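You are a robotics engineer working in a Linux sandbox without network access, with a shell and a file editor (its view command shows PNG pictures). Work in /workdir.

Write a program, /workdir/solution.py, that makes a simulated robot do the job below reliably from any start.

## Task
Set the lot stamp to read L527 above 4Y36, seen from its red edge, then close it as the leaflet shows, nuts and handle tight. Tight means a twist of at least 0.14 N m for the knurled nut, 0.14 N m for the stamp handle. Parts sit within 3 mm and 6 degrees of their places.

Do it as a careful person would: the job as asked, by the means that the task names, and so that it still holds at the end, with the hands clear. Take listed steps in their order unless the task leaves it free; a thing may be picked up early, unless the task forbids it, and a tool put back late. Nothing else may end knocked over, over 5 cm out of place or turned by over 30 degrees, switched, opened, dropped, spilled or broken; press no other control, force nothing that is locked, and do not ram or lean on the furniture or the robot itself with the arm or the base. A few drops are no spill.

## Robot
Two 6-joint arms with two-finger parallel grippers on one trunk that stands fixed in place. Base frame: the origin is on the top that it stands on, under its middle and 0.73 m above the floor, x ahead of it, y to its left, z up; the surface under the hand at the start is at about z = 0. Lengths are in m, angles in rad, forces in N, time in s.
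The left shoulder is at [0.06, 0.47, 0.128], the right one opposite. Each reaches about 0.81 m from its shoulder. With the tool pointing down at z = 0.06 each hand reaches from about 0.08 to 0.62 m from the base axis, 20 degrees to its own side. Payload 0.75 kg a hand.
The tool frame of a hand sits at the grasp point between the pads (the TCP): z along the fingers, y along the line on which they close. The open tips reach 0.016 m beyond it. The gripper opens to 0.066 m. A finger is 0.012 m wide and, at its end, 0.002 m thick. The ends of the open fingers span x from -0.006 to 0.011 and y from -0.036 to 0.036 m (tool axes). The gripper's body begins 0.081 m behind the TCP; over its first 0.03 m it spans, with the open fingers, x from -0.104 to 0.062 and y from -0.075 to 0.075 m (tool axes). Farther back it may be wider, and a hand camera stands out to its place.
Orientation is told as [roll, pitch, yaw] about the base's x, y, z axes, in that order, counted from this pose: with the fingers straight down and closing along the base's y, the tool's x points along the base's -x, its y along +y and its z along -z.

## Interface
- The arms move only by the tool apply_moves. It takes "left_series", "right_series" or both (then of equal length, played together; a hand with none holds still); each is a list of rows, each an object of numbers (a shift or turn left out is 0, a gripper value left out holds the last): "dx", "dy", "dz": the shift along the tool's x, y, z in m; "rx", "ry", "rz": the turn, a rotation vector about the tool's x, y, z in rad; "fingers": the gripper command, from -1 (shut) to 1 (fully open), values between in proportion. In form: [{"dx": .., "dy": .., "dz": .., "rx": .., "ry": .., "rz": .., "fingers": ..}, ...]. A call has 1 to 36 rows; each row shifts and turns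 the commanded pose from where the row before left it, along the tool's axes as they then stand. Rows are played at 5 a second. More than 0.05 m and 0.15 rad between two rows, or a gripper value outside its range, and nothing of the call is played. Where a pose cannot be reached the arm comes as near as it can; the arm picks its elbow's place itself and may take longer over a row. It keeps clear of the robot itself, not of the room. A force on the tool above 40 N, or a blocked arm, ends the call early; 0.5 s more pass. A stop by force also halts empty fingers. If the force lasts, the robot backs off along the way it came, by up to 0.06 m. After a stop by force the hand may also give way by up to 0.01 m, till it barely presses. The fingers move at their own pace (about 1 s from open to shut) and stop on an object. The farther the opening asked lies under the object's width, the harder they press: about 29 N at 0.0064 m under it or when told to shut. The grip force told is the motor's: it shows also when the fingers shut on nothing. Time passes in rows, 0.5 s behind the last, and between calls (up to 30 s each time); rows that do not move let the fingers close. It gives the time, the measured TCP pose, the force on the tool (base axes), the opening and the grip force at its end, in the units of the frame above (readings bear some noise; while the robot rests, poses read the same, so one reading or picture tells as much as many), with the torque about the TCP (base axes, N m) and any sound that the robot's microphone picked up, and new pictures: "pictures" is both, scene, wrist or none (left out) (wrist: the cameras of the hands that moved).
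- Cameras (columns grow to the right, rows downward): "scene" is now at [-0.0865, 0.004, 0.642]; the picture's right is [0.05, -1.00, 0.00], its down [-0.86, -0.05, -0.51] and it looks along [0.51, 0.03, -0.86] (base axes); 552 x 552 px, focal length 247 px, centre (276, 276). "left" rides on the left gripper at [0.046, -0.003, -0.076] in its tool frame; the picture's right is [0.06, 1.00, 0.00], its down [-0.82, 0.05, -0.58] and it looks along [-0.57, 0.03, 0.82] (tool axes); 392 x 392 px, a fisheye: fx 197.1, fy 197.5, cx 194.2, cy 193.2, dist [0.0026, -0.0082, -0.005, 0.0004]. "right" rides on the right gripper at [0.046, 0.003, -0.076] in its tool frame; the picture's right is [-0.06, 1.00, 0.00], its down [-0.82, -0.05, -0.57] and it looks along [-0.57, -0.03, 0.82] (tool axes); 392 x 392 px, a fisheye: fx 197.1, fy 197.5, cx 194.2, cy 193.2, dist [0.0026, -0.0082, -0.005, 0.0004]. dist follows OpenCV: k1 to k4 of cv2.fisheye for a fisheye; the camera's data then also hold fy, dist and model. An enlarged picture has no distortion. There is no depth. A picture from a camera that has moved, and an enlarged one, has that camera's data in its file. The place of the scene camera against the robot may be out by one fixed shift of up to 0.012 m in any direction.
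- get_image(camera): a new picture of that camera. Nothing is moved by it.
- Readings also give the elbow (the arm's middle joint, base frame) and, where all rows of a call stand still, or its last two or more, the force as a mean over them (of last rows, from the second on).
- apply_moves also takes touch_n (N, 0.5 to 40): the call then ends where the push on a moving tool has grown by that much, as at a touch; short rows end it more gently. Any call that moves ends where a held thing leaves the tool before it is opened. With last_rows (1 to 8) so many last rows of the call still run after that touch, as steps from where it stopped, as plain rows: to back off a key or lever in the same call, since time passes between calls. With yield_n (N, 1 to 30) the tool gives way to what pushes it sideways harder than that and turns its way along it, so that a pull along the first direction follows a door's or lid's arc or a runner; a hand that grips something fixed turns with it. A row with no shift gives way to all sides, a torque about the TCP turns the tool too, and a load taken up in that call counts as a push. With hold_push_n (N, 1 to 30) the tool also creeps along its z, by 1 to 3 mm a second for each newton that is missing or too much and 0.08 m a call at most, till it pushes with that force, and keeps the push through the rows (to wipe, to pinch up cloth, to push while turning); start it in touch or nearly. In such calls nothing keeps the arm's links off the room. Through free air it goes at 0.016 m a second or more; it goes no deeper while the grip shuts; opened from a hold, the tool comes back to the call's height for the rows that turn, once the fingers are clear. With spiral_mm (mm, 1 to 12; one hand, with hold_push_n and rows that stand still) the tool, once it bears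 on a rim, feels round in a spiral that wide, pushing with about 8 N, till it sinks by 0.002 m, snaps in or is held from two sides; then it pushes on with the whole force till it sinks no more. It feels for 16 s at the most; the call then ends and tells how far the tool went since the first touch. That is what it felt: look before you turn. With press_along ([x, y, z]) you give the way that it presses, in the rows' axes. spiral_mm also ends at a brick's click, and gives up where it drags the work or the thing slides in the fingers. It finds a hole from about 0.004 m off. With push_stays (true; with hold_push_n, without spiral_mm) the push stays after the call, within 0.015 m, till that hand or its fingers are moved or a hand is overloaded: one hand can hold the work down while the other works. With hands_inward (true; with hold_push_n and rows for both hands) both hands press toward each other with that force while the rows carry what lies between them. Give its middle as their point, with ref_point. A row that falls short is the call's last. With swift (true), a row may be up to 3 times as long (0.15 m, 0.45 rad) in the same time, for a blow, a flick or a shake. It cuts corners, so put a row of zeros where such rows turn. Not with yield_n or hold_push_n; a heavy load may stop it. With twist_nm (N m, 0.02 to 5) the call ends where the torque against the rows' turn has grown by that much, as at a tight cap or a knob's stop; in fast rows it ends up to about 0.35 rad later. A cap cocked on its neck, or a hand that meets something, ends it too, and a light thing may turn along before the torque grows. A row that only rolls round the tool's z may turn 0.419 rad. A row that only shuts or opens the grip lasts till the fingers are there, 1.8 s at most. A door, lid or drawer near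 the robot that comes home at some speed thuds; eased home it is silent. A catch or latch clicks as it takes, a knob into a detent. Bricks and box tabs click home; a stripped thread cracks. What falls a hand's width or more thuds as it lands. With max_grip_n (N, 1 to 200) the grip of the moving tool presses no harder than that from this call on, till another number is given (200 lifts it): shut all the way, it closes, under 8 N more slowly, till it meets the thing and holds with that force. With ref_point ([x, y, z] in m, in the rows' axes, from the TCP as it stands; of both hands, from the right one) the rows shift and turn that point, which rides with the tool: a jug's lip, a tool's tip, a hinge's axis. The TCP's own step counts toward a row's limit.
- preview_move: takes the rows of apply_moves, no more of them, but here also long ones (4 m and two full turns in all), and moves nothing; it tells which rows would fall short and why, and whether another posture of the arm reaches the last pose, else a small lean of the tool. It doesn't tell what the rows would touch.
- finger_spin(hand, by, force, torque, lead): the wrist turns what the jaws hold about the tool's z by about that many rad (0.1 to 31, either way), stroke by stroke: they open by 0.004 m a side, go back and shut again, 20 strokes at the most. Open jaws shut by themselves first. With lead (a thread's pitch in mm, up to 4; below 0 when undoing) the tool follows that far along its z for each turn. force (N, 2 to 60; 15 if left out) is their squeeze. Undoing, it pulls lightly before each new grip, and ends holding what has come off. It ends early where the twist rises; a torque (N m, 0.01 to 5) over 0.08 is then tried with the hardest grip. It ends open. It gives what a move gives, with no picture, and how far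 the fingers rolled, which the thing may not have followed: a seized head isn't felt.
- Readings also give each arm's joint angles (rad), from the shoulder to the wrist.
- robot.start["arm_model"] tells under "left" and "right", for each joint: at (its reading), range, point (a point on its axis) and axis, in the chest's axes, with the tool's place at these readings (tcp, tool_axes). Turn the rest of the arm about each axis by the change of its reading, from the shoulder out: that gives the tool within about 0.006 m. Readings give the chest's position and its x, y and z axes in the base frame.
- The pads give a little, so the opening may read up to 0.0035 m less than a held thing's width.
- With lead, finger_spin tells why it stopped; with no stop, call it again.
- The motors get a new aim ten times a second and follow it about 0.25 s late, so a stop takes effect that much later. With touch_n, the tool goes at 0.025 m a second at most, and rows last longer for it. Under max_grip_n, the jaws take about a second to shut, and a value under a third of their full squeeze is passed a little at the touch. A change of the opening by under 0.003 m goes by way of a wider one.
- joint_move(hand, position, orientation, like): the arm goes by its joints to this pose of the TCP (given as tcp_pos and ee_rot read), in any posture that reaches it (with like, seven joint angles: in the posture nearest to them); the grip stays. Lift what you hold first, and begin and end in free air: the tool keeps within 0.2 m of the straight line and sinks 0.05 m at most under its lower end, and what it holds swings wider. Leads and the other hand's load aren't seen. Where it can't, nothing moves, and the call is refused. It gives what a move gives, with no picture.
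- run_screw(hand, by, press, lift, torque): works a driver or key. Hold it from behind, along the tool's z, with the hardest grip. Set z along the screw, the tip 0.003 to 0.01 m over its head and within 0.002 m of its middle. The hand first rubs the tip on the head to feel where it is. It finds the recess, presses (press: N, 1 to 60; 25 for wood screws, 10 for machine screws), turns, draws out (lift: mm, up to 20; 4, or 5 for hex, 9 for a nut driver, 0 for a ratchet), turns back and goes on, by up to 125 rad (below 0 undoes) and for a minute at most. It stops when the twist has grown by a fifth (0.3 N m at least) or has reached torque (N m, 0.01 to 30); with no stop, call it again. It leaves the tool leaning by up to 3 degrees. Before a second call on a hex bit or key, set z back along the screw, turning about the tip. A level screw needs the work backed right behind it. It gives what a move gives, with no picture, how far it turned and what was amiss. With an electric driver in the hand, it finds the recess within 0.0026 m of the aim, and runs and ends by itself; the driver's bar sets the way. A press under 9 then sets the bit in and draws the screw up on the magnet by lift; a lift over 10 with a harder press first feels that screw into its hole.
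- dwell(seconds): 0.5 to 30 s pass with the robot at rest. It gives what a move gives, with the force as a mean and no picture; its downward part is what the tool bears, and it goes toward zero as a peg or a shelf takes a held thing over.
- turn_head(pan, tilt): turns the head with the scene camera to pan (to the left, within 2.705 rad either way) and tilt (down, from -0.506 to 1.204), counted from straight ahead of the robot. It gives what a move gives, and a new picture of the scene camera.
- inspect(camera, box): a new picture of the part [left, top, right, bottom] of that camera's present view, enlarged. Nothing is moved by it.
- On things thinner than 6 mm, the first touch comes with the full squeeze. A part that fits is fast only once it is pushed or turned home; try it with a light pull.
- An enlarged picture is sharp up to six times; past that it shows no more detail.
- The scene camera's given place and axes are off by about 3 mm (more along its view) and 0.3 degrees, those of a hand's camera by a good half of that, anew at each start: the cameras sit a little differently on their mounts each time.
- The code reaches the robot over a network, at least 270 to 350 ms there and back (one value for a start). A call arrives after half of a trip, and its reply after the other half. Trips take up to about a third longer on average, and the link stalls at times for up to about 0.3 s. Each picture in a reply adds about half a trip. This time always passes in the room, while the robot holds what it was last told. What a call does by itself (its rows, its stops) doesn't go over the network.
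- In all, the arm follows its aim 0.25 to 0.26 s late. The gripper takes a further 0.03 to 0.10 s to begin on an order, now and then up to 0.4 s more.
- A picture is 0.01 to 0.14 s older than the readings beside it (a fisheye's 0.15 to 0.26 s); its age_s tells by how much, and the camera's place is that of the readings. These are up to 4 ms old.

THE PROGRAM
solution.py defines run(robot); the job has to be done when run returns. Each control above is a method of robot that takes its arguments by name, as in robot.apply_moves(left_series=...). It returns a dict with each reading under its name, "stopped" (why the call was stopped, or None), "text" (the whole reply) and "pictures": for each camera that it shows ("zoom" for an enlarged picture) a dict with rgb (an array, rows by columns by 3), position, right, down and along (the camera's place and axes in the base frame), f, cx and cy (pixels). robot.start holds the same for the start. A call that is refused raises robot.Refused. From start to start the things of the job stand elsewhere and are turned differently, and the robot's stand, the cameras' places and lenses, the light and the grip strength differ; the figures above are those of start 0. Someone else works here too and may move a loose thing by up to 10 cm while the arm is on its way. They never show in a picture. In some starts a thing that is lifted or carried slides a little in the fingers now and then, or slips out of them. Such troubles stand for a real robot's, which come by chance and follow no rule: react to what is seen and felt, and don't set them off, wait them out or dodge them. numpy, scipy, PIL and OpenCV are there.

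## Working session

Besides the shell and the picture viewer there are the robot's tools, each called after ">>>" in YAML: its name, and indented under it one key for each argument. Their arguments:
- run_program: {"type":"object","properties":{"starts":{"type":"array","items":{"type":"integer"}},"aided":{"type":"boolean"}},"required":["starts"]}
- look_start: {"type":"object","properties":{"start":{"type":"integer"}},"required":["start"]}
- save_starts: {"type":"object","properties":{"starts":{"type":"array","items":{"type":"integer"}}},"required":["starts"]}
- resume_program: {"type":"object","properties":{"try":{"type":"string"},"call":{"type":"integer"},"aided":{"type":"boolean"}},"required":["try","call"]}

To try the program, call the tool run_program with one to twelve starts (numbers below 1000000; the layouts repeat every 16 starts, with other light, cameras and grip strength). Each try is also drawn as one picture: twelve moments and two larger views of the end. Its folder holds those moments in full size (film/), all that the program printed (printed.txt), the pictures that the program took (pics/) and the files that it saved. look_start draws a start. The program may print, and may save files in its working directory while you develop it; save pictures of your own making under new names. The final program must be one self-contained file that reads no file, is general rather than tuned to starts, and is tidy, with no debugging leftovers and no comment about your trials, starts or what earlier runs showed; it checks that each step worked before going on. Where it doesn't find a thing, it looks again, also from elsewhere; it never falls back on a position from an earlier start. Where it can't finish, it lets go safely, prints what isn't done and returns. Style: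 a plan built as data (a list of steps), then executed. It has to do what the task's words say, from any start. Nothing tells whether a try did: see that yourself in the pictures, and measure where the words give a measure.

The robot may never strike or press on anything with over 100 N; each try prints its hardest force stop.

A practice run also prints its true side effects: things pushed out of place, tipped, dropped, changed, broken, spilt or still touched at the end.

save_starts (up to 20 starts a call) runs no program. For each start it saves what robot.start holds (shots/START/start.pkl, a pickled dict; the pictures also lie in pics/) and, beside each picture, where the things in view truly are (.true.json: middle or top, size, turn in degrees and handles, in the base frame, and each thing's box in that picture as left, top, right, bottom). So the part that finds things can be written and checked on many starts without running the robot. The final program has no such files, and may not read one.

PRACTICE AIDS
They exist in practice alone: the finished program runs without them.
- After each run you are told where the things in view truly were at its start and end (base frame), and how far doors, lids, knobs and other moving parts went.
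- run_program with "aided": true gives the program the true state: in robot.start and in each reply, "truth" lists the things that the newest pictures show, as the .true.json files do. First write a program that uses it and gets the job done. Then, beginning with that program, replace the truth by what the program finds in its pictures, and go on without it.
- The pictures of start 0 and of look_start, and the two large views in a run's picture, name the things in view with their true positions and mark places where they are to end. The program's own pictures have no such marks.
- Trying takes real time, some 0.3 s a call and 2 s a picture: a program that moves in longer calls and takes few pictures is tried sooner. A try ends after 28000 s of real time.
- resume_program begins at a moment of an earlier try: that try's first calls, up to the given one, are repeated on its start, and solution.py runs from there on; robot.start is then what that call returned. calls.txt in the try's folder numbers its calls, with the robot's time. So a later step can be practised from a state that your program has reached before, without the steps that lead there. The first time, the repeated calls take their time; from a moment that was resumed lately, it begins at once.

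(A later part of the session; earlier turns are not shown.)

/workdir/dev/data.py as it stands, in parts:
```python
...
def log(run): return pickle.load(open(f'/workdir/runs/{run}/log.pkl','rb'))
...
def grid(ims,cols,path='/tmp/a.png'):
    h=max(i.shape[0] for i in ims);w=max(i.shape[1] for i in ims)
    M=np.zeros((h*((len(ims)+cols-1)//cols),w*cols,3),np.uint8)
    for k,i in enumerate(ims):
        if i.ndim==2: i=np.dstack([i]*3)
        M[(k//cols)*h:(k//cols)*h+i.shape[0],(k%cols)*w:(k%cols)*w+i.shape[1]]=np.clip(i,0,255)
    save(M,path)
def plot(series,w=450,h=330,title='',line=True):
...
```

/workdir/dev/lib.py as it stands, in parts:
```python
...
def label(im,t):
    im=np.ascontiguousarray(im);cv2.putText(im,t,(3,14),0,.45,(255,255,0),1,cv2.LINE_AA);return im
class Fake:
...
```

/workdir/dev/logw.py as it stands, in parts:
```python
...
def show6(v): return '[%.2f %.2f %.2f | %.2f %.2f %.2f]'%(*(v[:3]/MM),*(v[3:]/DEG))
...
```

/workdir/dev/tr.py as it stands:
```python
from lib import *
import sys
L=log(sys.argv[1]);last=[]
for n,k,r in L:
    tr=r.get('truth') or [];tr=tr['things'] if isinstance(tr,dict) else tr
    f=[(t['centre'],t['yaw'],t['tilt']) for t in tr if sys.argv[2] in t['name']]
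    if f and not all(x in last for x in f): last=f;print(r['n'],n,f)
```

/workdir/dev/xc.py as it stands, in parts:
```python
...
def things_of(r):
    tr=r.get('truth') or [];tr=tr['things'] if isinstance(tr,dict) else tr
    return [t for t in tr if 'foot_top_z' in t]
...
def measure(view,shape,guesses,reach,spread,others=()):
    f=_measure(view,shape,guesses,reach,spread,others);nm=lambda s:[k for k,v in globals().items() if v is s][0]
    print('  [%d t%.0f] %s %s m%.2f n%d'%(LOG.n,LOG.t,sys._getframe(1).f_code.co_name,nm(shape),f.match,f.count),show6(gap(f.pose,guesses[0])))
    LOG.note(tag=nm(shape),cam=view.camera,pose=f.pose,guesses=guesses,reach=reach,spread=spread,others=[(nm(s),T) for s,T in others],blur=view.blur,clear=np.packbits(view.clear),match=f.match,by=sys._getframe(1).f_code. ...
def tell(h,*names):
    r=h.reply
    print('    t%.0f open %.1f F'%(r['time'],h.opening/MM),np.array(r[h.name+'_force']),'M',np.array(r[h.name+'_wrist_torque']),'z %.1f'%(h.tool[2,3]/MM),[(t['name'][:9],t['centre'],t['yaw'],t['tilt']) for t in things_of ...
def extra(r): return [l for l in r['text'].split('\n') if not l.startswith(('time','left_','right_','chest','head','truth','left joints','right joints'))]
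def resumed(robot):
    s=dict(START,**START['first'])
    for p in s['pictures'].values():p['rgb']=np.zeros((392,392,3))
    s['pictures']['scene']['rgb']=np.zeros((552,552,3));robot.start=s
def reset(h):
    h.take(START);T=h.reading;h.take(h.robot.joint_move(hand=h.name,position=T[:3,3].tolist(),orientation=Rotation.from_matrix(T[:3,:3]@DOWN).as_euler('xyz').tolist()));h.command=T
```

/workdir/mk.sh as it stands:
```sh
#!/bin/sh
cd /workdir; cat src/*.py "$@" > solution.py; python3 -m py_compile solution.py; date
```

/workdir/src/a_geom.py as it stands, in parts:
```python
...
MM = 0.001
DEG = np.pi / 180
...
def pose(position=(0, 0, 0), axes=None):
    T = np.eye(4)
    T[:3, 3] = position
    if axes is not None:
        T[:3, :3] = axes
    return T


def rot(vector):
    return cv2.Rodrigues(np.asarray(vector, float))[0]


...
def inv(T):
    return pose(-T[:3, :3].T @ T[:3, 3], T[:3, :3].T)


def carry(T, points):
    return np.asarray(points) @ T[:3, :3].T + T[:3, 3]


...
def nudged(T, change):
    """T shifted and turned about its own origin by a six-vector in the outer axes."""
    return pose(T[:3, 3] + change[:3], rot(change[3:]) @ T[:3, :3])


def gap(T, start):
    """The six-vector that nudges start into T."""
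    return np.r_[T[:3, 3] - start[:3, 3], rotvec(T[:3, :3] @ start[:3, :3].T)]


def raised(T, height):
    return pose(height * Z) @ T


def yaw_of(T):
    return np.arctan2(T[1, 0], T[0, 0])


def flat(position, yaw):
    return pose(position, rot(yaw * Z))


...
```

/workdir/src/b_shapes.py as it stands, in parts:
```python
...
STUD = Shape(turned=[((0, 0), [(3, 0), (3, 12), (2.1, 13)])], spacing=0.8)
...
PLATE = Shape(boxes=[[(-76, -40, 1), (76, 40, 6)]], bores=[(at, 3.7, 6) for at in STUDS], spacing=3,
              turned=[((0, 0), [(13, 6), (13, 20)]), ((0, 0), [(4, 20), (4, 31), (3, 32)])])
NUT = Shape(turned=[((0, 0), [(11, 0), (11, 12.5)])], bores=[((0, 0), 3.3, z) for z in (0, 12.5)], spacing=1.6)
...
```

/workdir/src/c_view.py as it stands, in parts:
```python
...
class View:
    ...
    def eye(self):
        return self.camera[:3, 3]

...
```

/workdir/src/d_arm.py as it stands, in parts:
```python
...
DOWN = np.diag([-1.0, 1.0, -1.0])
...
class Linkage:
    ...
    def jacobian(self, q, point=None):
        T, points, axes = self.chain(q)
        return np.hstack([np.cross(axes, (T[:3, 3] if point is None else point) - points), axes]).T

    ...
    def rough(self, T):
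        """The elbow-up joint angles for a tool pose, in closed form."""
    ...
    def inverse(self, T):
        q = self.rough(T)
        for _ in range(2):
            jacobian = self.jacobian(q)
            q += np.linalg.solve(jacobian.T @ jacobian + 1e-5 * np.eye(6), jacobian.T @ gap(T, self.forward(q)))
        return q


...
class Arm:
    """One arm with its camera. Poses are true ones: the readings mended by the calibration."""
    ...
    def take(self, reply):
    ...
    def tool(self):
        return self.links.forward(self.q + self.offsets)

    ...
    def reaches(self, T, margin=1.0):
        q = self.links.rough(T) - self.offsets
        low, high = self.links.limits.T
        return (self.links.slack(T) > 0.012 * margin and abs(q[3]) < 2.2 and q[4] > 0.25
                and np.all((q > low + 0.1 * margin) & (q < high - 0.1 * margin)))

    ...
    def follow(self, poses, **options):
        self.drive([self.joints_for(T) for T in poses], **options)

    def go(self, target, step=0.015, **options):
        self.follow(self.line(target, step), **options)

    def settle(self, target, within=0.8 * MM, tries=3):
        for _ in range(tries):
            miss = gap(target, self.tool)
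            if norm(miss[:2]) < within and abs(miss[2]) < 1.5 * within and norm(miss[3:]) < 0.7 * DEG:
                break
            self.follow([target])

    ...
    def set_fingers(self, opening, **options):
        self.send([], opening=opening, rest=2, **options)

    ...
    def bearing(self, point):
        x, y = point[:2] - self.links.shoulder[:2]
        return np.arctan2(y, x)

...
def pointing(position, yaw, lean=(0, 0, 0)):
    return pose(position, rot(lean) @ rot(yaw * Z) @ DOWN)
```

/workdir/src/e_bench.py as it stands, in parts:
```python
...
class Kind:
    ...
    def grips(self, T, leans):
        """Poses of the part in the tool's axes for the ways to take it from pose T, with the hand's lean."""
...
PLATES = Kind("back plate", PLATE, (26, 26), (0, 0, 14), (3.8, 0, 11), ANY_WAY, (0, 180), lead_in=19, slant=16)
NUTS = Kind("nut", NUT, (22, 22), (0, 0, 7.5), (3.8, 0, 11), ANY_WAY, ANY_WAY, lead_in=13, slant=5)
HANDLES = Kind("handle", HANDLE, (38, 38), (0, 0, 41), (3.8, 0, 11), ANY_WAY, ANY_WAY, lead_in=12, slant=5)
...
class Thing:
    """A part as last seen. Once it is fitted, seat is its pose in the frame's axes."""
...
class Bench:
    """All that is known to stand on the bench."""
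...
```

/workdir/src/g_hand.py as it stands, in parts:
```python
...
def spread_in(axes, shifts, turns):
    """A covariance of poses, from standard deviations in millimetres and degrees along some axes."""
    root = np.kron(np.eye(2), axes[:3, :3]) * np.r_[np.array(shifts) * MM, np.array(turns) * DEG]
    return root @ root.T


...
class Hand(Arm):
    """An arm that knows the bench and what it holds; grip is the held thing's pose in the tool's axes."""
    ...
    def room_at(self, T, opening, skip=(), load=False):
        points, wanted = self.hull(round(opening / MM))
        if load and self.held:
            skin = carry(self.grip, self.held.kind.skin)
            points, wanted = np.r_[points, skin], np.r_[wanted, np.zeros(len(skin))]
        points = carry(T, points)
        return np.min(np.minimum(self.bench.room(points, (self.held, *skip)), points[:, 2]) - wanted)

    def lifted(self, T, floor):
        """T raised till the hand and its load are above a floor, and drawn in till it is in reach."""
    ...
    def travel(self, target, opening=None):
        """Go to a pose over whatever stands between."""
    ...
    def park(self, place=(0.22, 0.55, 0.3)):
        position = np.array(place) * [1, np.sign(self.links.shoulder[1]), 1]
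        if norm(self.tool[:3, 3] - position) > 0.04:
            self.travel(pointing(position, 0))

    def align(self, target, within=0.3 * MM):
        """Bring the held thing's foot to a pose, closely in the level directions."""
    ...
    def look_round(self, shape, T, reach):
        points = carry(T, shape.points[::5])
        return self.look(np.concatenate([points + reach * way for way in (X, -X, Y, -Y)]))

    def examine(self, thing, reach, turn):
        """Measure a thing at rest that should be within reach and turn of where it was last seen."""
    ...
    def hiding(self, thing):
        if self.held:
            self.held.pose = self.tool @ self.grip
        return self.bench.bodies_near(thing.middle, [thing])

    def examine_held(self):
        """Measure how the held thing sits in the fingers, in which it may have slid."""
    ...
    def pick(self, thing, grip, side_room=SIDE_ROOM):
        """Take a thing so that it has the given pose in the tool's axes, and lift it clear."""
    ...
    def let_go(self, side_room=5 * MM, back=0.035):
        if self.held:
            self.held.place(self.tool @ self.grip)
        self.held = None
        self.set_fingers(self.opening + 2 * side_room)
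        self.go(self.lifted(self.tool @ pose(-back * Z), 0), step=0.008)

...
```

View /tmp/a.png

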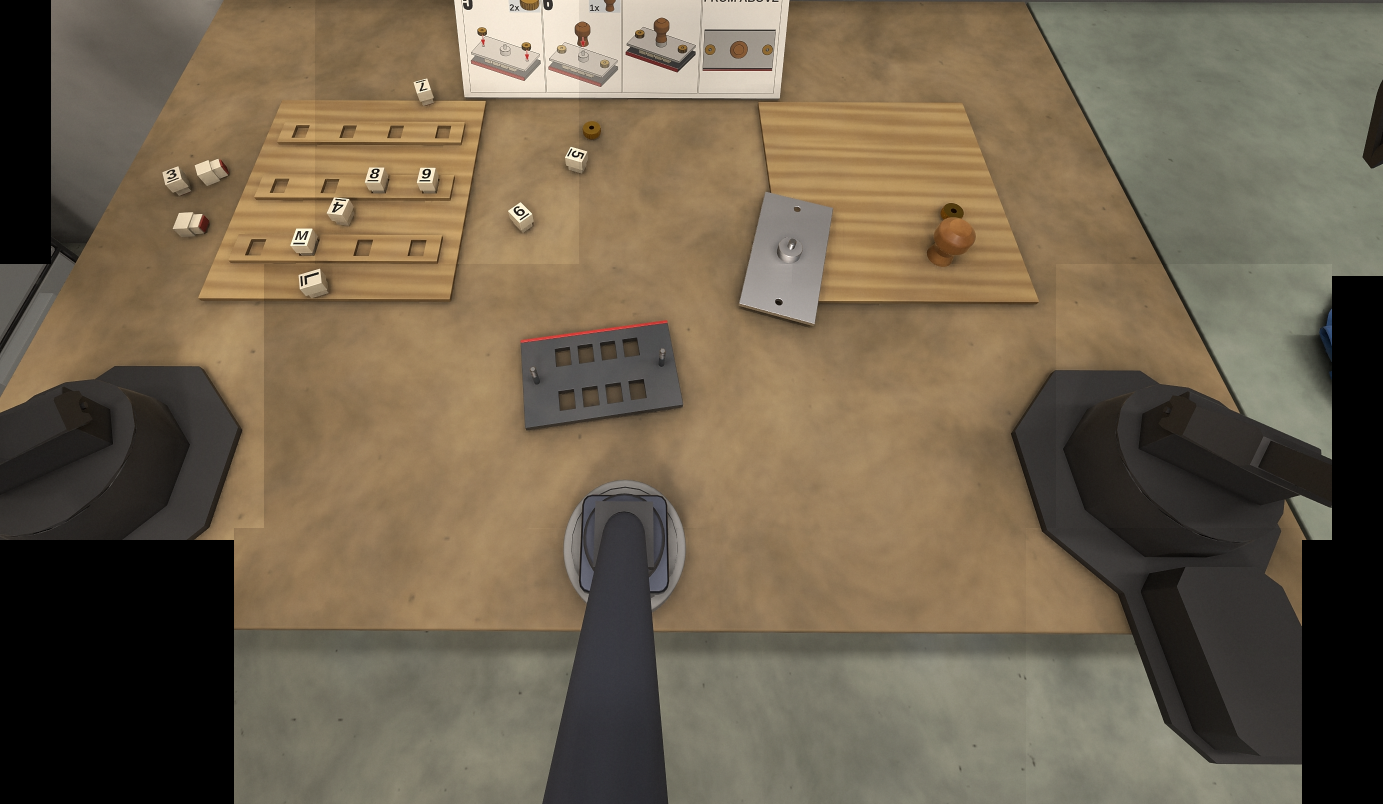

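View /tmp/b.png

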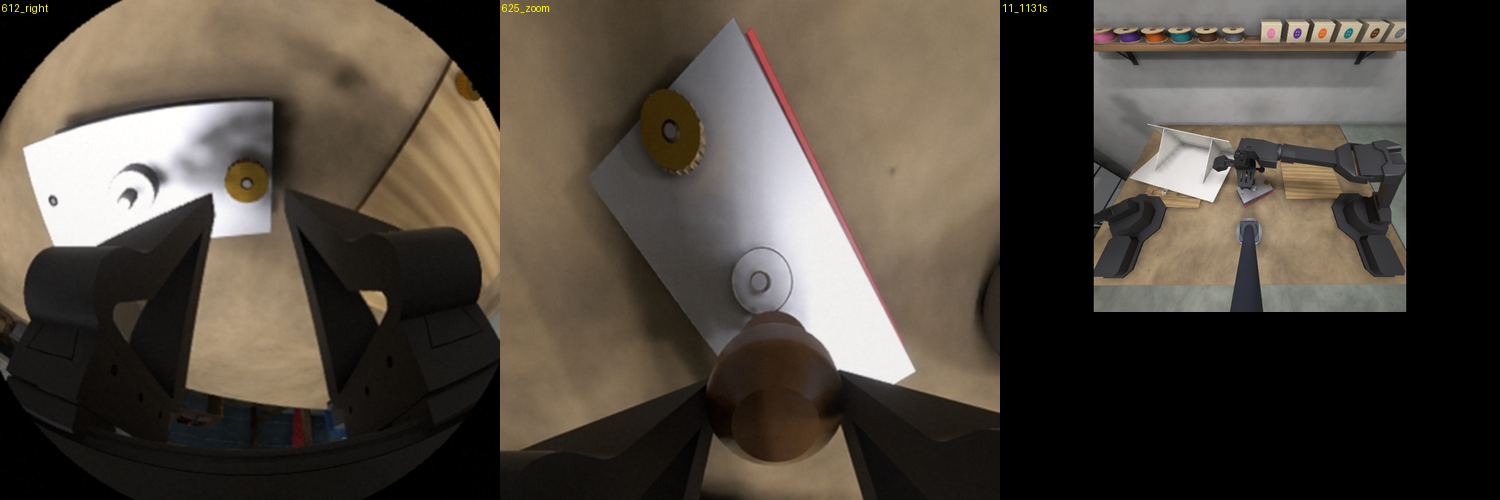

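```bash
cd /workdir/dev; python3 tr.py 011_start8 plate; echo; python3 tr.py 013_start8 plate; head -50 ../runs/013_start8/out.txt; sed -n 355,375p ../runs/011_start8/calls.txt | cut -c1-150
```

```text
0 start [([0.438, -0.286, 0.023], -24.0, 5)]
354 apply_moves [([0.439, -0.286, 0.023], -24.0, 5)]
355 apply_moves [([0.438, -0.286, 0.04], -24.0, 5)]
356 apply_moves [([0.176, 0.034, 0.111], 119.0, 8)]
359 apply_moves [([0.172, -0.025, 0.066], 117.0, 1)]
360 apply_moves [([0.173, -0.026, 0.066], 117.0, 1)]
361 apply_moves [([0.174, -0.027, 0.059], 117.0, 1)]
362 apply_moves [([0.174, -0.026, 0.047], 117.0, 2)]
383 finger_spin [([0.173, -0.028, 0.045], 118.0, 0)]
384 finger_spin [([0.174, -0.026, 0.045], 116.0, 0)]
386 apply_moves [([0.174, -0.026, 0.045], 115.0, 0)]
408 finger_spin [([0.172, -0.029, 0.045], 113.0, 0)]

0 start [([0.174, -0.026, 0.047], 117.0, 2)]
61 apply_moves [([0.174, -0.027, 0.045], 116.0, 0)]
62 apply_moves [([0.174, -0.028, 0.045], 116.0, 0)]
70 apply_moves [([0.174, -0.027, 0.045], 116.0, 0)]
73 apply_moves [([0.174, -0.027, 0.045], 117.0, 0)]
75 apply_moves [([0.174, -0.027, 0.045], 116.0, 0)]
82 apply_moves [([0.174, -0.027, 0.045], 117.0, 0)]
119 apply_moves [([0.174, -0.026, 0.045], 117.0, 0)]
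129 apply_moves [([0.175, -0.026, 0.045], 117.0, 0)]
141 apply_moves [([0.175, -0.026, 0.045], 118.0, 0)]
163 apply_moves [([0.175, -0.026, 0.046], 118.0, 1)]
164 apply_moves [([0.176, -0.026, 0.047], 118.0, 2)]
165 apply_moves [([0.176, -0.026, 0.047], 118.0, 3)]
166 apply_moves [([0.176, -0.027, 0.048], 118.0, 4)]
175 apply_moves [([0.176, -0.027, 0.048], 118.0, 5)]
176 apply_moves [([0.176, -0.027, 0.049], 118.0, 6)]
177 apply_moves [([0.177, -0.027, 0.05], 118.0, 7)]
179 apply_moves [([0.177, -0.027, 0.05], 118.0, 8)]
186 apply_moves [([0.177, -0.027, 0.05], 118.0, 7)]
  [2 t664] examine PLATE m0.68 n220 [0.82 0.42 1.55 | -1.99 -0.48 0.69]
== nut
  [4 t669] examine NUT m0.65 n91 [-0.28 -0.03 -0.74 | -0.04 0.05 -0.00]
  [6 t672] examine NUT m0.65 n90 [0.27 -0.06 -0.02 | 0.06 -0.05 -0.00]
    t681 open 20.3 F [ 0.7 -0.5 -6.3] M [ 0.19 -0.22 -0.03] z 45.5 [] []
   grip [1.86 0.00 1.60 | -0.02 0.17 -0.29]
  [14 t686] examine_held NUT m0.67 n57 [0.88 1.47 -1.05 | 2.24 -1.92 0.07]
   grip [0.13 0.08 2.62 | 0.40 -2.75 -0.28]
  [15 t686] examine PLATE m0.89 n155 [-0.98 -0.67 0.51 | -1.17 1.59 -0.20]
  [16 t686] fit STUD m0.55 n82 [-1.06 -1.24 -0.01 | -0.00 0.00 -0.00]
G [198.07 -85.57  38.51]
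   aligned 8 [-0.14 0.30 16.32 | 0.08 -0.10 0.15]
   down [-0.31 1.33 12.21 | 0.23 0.02 0.15]
    t699 open 20.3 F [0.8 2.4 2.9] M [-0.28  0.03 -0.01] z 71.6 [] []
   aligned 4 [-0.02 0.25 16.25 | -0.07 0.08 0.03]
   down [-0.10 1.40 12.03 | 0.16 0.21 0.03]
    t705 open 20.3 F [0.5 2.3 2.6] M [-0.25  0.04  0.01] z 71.4 [] []
   aligned 2 [-0.25 0.10 14.93 | 0.09 0.11 0.03]
   down [0.01 1.51 12.08 | 0.46 0.14 0.04]
    t710 open 20.3 F [0.7 1.6 3. ] M [-0.28  0.07  0.  ] z 71.5 [] []
   aligned 7 [0.07 0.21 16.31 | 0.09 -0.39 0.05]
   down [0.93 -0.63 12.02 | 0.09 -0.38 0.17]
    t719 open 20.3 F [-0.8  0.2  2.5] M [-0.27  0.02  0.01] z 71.5 [] []
   aligned 10 [0.43 0.04 16.91 | 0.16 -0.08 -0.02]
   down [0.03 -0.79 11.53 | 0.19 0.05 -0.01]
    t731 open 20.3 F [-1.   0.4  2. ] M [-0.27  0.06  0.03] z 70.9 [] []
   aligned 4 [0.05 0.01 15.83 | 0.13 0.38 0.25]
   down [0.98 -0.52 11.45 | 0.17 0.44 0.31]
    t737 open 20.3 F [-1.   1.5  4.2] M [-0.24  0.04  0.  ] z 70.8 [] []
   seat 59 [1.13 -0.25 6.59 | -0.13 0.00 -0.00]
    t739 open 19.9 F [1.2 0.5 7.3] M [-0.23  0.18 -0.01] z 66.0 [] []
   s0 60 q5 0.77 [0.54 0.21 4.37] open 19.2 [2.5, 9.1, -2.8] 0.07
   s0 61 q5 1.30 [ 0.74 -0.17  2.15] open 19.2 [2.8, 11.1, -0.9] 0.03
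   s0 62 q5 1.83 [ 0.62 -0.66  0.29] open 19.2 [3.4, 7.6, -1.2] 0.05
   s0 63 q5 2.39 [ 0.23 -1.05  0.14] open 19.2 [2.3, 5.2, -0.7] 0.04
  [67 t760] examine NUT m0.61 n91 [-0.74 1.27 1.45 | -0.03 0.18 -0.00]
    t765 open 19.6 F [-1.3 -6.2  2.7] M [ 0.1  -0.12 -0.01] z 58.3 [('stamp fra', [0.172, -0.028, 0.024], -63.0, 0), ('knurled n', [0.201, -0.083, 0.047], 95.0, 0), ('knurled n', [0.354, -0.189, 0.015], -139.0, 0)] []
   s1 71 q5 -1.17 [ 0.22 -1.02  1.65] open 19.6 [-1.0, -9.9, 8.5] 0.05
   s1 72 q5 0.02 [-0.2  -0.98  1.14] open 19.2 [-4.9, -9.4, 11.0] 0.05
   s1 73 q5 1.21 [0.19 0.12 1.12] open 19.2 [1.8, 5.0, -1.3] 0.08
   s1 74 q5 2.40 [ 0.02 -0.06  0.71] open 19.2 [1.9, 1.5, -5.5] 0.09
  [78 t792] examine NUT m0.58 n91 [0.60 0.61 0.24 | 0.04 0.21 -0.01]
    t795 open 19.6 F [-0.3 -1.   5.7] M [-0.09 -0.01  0.05] z 57.6 [('stamp fra', [0.172, -0.028, 0.024], -63.0, 0), ('knurled n', [0.201, -0.083, 0.047], -174.0, 0), ('knurled n', [0.354, -0.189, 0.015], -139.0, 0)] []
   s2 81 q5 -1.19 [ 0.41 -1.33  0.67] open 19.6 [-2.9, -12.1, 5.1] 0.03
   s2 82 q5 -0.00 [-0.68 -1.31  0.37] open 19.2 [-5.9, -13.3, 5.1] 0.11
   s2 83 q5 1.18 [-0.75 -0.41  0.56] open 19.2 [-0.3, 3.8, -0.8] 0.07
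   s2 84 q5 2.38 [-0.35  0.56  0.15] open 19.2 [1.9, 7.1, 2.0] 0.05
  [88 t821] examine NUT m0.58 n86 [0.14 -0.65 0.33 | -0.08 0.20 -0.00]
    t827 open 19.6 F [ 0.6  0.2 -1.6] M [ 0.07 -0.11  0.  ] z 57.9 [('stamp fra', [0.172, -0.028, 0.024], -63.0, 0), ('knurled n', [0.202, -0.082, 0.046], -83.0, 0), ('knurled n', [0.354, -0.189, 0.015], -139.0, 0)] []
   s3 93 q5 -1.20 [-0.38 -0.55  0.27] open 19.6 [0.0, -5.2, 4.8] 0.07
355 640.8 s apply_moves
356 647.7 s apply_moves
357 648.0 s inspect
358 648.5 s inspect
359 652.2 s apply_moves
360 653.4 s apply_moves
361 655.2 s apply_moves
362 657.6 s apply_moves
363 659.0 s apply_moves
364 661.2 s apply_moves
365 662.2 s apply_moves
366 662.5 s inspect
367 668.1 s apply_moves
368 668.4 s inspect
369 670.6 s apply_moves
370 670.9 s inspect
371 672.9 s apply_moves
372 674.5 s apply_moves
373 676.3 s apply_moves
374 682.0 s apply_moves
375 682.3 s inspect
```

```bash
cd /workdir/dev; cat > t21.py <<'E'
from lib import *
L0=log('011_start8');L=log('013_start8')
h=Arm(Fake(L0),'right');D=[];Tq=[]
for n,k,r in L:
    if n=='joint_move':C=pose(k['position'],Rotation.from_euler('xyz',k['orientation']).as_matrix()@DOWN)
    if n=='apply_moves' and 'right_series' in k:
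        for row in k['right_series']:
            v=np.array([row.get(a,0) for a in ('dx','dy','dz','rx','ry','rz')]);C=C@pose(v[:3],rot(v[3:]))
        h.take(r);J=h.links.jacobian(h.q)
        D.append(h.links.inverse(C)-h.q);Tq.append(-J.T@np.r_[r['right_force'],r['right_wrist_torque']])
D=np.array(D);Tq=np.array(Tq)
grid([plot([(D[:,j]*1e3,Tq[:,j])],line=False,title='j%d %s'%(j,np.polyfit(D[:,j],Tq[:,j],1))) for j in range(6)],3)
E
python3 t21.py; python3 tr.py 011_start8 nut | cut -c1-150 | head -20
```

```text
0 start [([0.281, -0.316, 0.015], 177.0, 0), ([0.354, -0.189, 0.015], -139.0, 0)]
372 apply_moves [([0.282, -0.316, 0.015], -175.0, 0), ([0.354, -0.189, 0.015], -139.0, 0)]
373 apply_moves [([0.282, -0.316, 0.034], -175.0, 0), ([0.354, -0.189, 0.015], -139.0, 0)]
374 apply_moves [([0.145, 0.027, 0.078], -115.0, 2), ([0.354, -0.189, 0.015], -139.0, 0)]
377 inspect [([0.145, 0.027, 0.077], -115.0, 2), ([0.354, -0.189, 0.015], -139.0, 0)]
378 apply_moves [([0.147, 0.03, 0.057], -115.0, 2), ([0.354, -0.189, 0.015], -139.0, 0)]
379 apply_moves [([0.147, 0.03, 0.055], -115.0, 2), ([0.354, -0.189, 0.015], -139.0, 0)]
380 apply_moves [([0.147, 0.028, 0.054], -115.0, 2), ([0.354, -0.189, 0.015], -139.0, 0)]
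381 apply_moves [([0.148, 0.03, 0.053], -115.0, 3), ([0.354, -0.189, 0.015], -139.0, 0)]
382 finger_spin [([0.146, 0.014, 0.045], 116.0, 90), ([0.354, -0.189, 0.015], -139.0, 0)]
383 finger_spin [([0.17, -0.004, 0.045], 92.0, 90), ([0.354, -0.189, 0.015], -139.0, 0)]
384 finger_spin [([0.171, -0.003, 0.045], 91.0, 90), ([0.354, -0.189, 0.015], -139.0, 0)]
386 apply_moves [([0.172, -0.003, 0.045], 90.0, 90), ([0.354, -0.189, 0.015], -139.0, 0)]
396 apply_moves [([0.172, -0.003, 0.045], 90.0, 90), ([0.354, -0.188, 0.015], -139.0, 0)]
397 apply_moves [([0.172, -0.003, 0.045], 90.0, 90), ([0.354, -0.189, 0.034], -139.0, 0)]
398 apply_moves [([0.172, -0.003, 0.045], 90.0, 90), ([0.206, -0.082, 0.089], -124.0, 3)]
402 apply_moves [([0.172, -0.003, 0.045], 90.0, 90), ([0.199, -0.084, 0.064], -123.0, 5)]
403 apply_moves [([0.172, -0.003, 0.045], 90.0, 90), ([0.199, -0.084, 0.061], -124.0, 6)]
404 apply_moves [([0.172, -0.003, 0.045], 90.0, 90), ([0.199, -0.085, 0.061], -124.0, 6)]
405 apply_moves [([0.172, -0.003, 0.045], 90.0, 90), ([0.2, -0.086, 0.061], -124.0, 6)]
```

View /tmp/a.png

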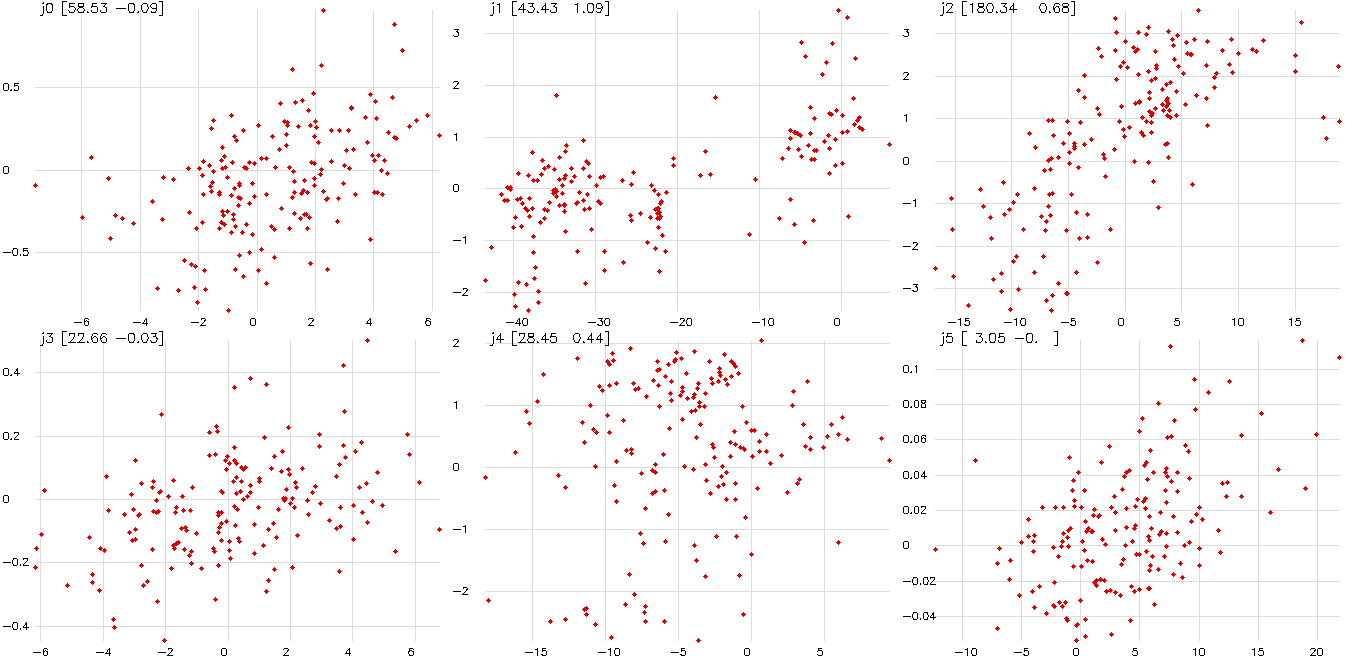

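```bash
cd /workdir; cat > dev/e6.py <<'E'
def choose(h,thing,goals):
    best=None
    for grip,lean in thing.kind.grips(thing.pose,[0]):
        T=thing.pose@inv(grip)
        if not h.reaches(T):continue
        for G in goals:
            E=G@inv(grip)
            if not h.reaches(E) or h.room_at(raised(E,.02),.03,[thing])<0:continue
            c=abs(h.links.rough(T)[5])*.5+abs(h.links.rough(E)[5])
            if best is None or c<best[0]:best=(c,grip,G)
    return best[1:]
def upright(h,thing,roll):
    k=thing.kind;p=carry(thing.pose,k.hold)
    return pointing(p,h.bearing(p)+roll*np.sign(h.links.jacobian(h.q)[5,5]))@pose(-k.pad)
def rolls(h,thing):
    a=np.arange(-2.6,2.61,.13);ok=[h.reaches(upright(h,thing,r),.1) and h.room_at(upright(h,thing,r),.05,[t for t in h.bench.things if t.kind is not HANDLES or t is thing])>.004 for r in a]
    lab,n=ndimage.label(ok);return max((a[lab==i+1] for i in range(n)),key=len)
def rep(h,tag,*names):
    r=h.reply;print('   ',tag,LOG.n,'t%.0f q5 %.3f lag %.3f'%(r['time'],h.q[5],h.links.inverse(h.command)[5]-h.q[5]),carry(h.tool,NUTS.pad)/MM,'o%.1f'%(h.opening/MM),r['right_force'],'M',r['right_wrist_torque'][2],[(t['name'][6:9],t['centre'][2],t['yaw'],t['tilt']) for t in things_of(r) if any(n in t['name'] for n in names) and t['centre'][2]>.02],extra(r))
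def regrip(h,thing,R):
    k=thing.kind
    h.set_fingers(k.width[0]+.012);h.held=None
    back=np.arange(h.q[5],R[0],-.14)
    h.follow([upright(h,thing,r) for r in np.r_[back,R[0]]],rest=2)
    z=thing.pose[2,3]
    try:h.examine(thing,.003,0)
    except Setback as e:print(e)
    thing.pose=pose([*thing.pose[:2,3],z])
    h.settle(upright(h,thing,R[0]),within=.0005);h.set_fingers(0);rep(h,'grip',k.name,'frame','plate')
def stroke(h,thing,R,press,**o):
    q=h.q[5]
    try:h.follow([raised(upright(h,thing,r),-press) for r in R[1:]],free=False,rest=2,**o);stop=False
    except Setback as e:print(e);stop=True
    rep(h,'turn',thing.kind.name,'frame','plate');thing.pose=raised(thing.pose,-(h.q[5]-q)/2/np.pi*MM)
    return h.q[5]-q,stop
def probe(h,thing,limit,step=.08):
    for i in range(30):
        if h.q[5]>2.7:regrip(h,thing,rolls(h,thing))
        h.follow([raised(upright(h,thing,h.q[5]+step),-.004)],free=False,rest=4);rep(h,'probe',thing.kind.name,'frame','plate')
        if h.reply['right_wrist_torque'][2]>limit:break
def start(h,thing,seat,plate):
    k=thing.kind;print('==',thing)
    grip,G=choose(h,thing,[plate.pose@seat@flat([0,0,0],a) for a in k.turns]);seat=inv(plate.pose)@G
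    h.pick(thing,grip);tell(h)
    T=raised(G,k.lead_in+.02)@inv(h.grip)@pose([-.012-.012*(k is HANDLES),0,0])
    h.travel(h.lifted(T,0));h.examine_held();print('   grip',show6(gap(h.grip,grip)))
    h.examine(plate,.008,0);plate.pose=flat([*plate.pose[:2,3],.028],yaw_of(plate.pose));G=plate.pose@seat
    v=h.look_round(PLATE,plate.pose,.004);plate.pose=measure(v,PLATE,[plate.pose],.003,spread_in(np.eye(3),(2,2,.3),(.1,.1,2)),h.hiding(plate)).pose;G=plate.pose@seat
    if k is NUTS:
        v=h.look_round(STUD,G,.008);G=measure(v,STUD,[G],.0015,spread_in(np.eye(3),(.6,.6,.1),(.1,.1,.1)),[(NUT,h.tool@h.grip)]).pose
    print('G',G[:3,3]/MM)
    h.go(raised(G,k.lead_in+.006)@inv(h.grip),step=.008)
    for i in range(6):
        n=LOG.n;h.align(raised(G,k.lead_in+.003));print('   aligned',LOG.n-n,show6(gap(h.tool@h.grip,G)))
        h.go(raised(h.tool,-.009),step=.003,free=False);e=gap(h.tool@h.grip,G);print('   down',show6(e));rep(h,'down',k.name)
        if e[2]<k.lead_in-.0025:break
    h.go(raised(G,.003)@inv(h.grip),step=.003,free=False);print('   seat',LOG.n,show6(gap(h.tool@h.grip,G)));rep(h,'seat',k.name)
    thing.pose=pose(G[:3,3]+.0065*Z)
def run_down(h,thing,total):
    R=rolls(h,thing);print('rolls',R[[0,-1]]);done=0
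    for i in range(18):
        regrip(h,thing,R)
        by,stop=stroke(h,thing,R[R<=R[0]+total-done+.1],.002,twist_nm=.08);done+=by
        if i<2:
            z=h.tool[2,3];h.go(raised(h.tool,.005),step=.003,free=False);print('pull',(h.tool[2,3]-z)/MM);rep(h,'pull',thing.kind.name)
        if stop or done>total-.2:break
    print('done',done/2/np.pi)
def again(h,thing,limit):
    print('== again');R=rolls(h,thing);h.travel(raised(upright(h,thing,R[0]),.03),opening=.034);z=thing.pose[2,3];h.examine(thing,.006,0);thing.pose=pose([*thing.pose[:2,3],z])
    h.go(upright(h,thing,R[0]),step=.008);regrip(h,thing,R)
    for i in range(4):
        if stroke(h,thing,np.arange(R[0],R[-1],.06),.002,twist_nm=.08)[1]:break
        regrip(h,thing,R)
    probe(h,thing,limit);h.let_go()
@logged
def run(robot):
    resumed(robot);B=Bench();L=Hand(robot,'left',B);R=Hand(robot,'right',B);reset(R)
    R.offsets=np.array([-0.17,0.19,0.43,-0.79,0.9,-3.02])*DEG;R.mount=nudged(R.read_mount,np.r_[np.array([1.77,-1.32,-2.02])*MM,np.array([-0.09,-0.19,-0.01])*DEG])
    plate=Thing(PLATES,flat([.1705,-.0295,.028],117*DEG));n1=Thing(NUTS,pose([.2763,-.3188,.0065]));n2=Thing(NUTS,pose([.350,-.192,.0065]));hd=Thing(HANDLES,pose([.292,-.435,.007]))
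    B.things=[plate,n1,n2,hd];R.examine(plate,.008,.05)
    start(R,n1,pose([-.062,0,.006]),plate);run_down(R,n1,5.75*2*np.pi);R.let_go()
    start(R,n2,pose([.062,0,.006]),plate);run_down(R,n2,60);probe(R,n2,.17);R.let_go()
    again(R,n1,.28);again(R,n2,.28)
    start(R,hd,pose([0,0,.02]),plate);run_down(R,hd,70);probe(R,hd,.28);R.let_go();R.park()
E
./mk.sh dev/logw.py dev/xc.py dev/state.py dev/e6.py
```

```text
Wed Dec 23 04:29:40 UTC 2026
```

>>> resume_program:
  try: "011_start8"
  call: 366
  aided: true

```text
start 8: the program ran to its end; ended at 1476 s after 310 calls; force stops 0; side effects: none; picture: runs/014_start8/film.png
truly, at the start (base frame, m): stamp frame middle [0.172, -0.028, 0.024], turned -63.0 degrees; two type middle [0.333, -0.022, 0.014], turned 99.0 degrees; three type middle [0.42, 0.333, 0.022], turned -5.0 degrees; four type middle [0.103, 0.265, 0.014], turned 112.0 degrees; five type middle [0.246, 0.533, 0.014], turned -47.0 degrees; six type middle [0.299, 0.153, 0.014], turned -106.0 degrees; seven type middle [0.331, 0.233, 0.022], turned -23.0 degrees; letter l type middle [0.398, 0.089, 0.014], turned -63.0 degrees; letter y type middle [0.224, 0.417, 0.022], turned 171.0 degrees; stamp back plate middle [0.438, -0.286, 0.023], turned -24.0 degrees; knurled nut middle [0.281, -0.316, 0.015], turned 177.0 degrees; knurled nut middle [0.354, -0.189, 0.015], turned -139.0 degrees; stamp handle middle [0.298, -0.432, 0.037], turned -8.0 degrees; lot stamp parts board middle [0.283, -0.305, 0.004], turned -90.0 degrees; nine type middle [0.283, 0.235, 0.022], turned -90.0 degrees; lot stamp leaflet middle [0.533, 0.01, 0.133], turned -90.0 degrees
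truly, at the end (base frame, m): stamp frame middle [0.17, -0.031, 0.024], turned -66.0 degrees; stamp back plate middle [0.172, -0.03, 0.045], turned 115.0 degrees; knurled nut middle [0.197, -0.086, 0.041], turned -173.0 degrees; knurled nut middle [0.146, 0.026, 0.041], turned -107.0 degrees; stamp handle middle [0.172, -0.03, 0.078], turned 88.0 degrees; letter m type middle [0.164, 0.385, 0.022], turned -92.0 degrees; lot stamp parts board middle [0.248, 0.351, 0.007], turned -93.0 degrees; lot stamp leaflet middle [0.3, 0.314, 0.05], turned -106.0 degrees; lot stamp parts board middle [0.283, -0.305, 0.004], turned -90.0 degrees; carton of grey buttons middle [0.597, -0.535, 0.495], turned -92.0 degrees; blue jersey middle [0.042, -0.79, 0.022], its own corners (two of the hem, then the upper outer ends) [[0.092, -0.767, 0.003], [0.038, -0.796, 0.002], [0.009, -0.728, 0.001], [0.085, -0.905, 0.002]], the middle of its top edge [-0.004, -0.825, 0.002], 22% lying open; carton of brown buttons middle [0.597, -0.444, 0.495], turned -87.0 degrees
```

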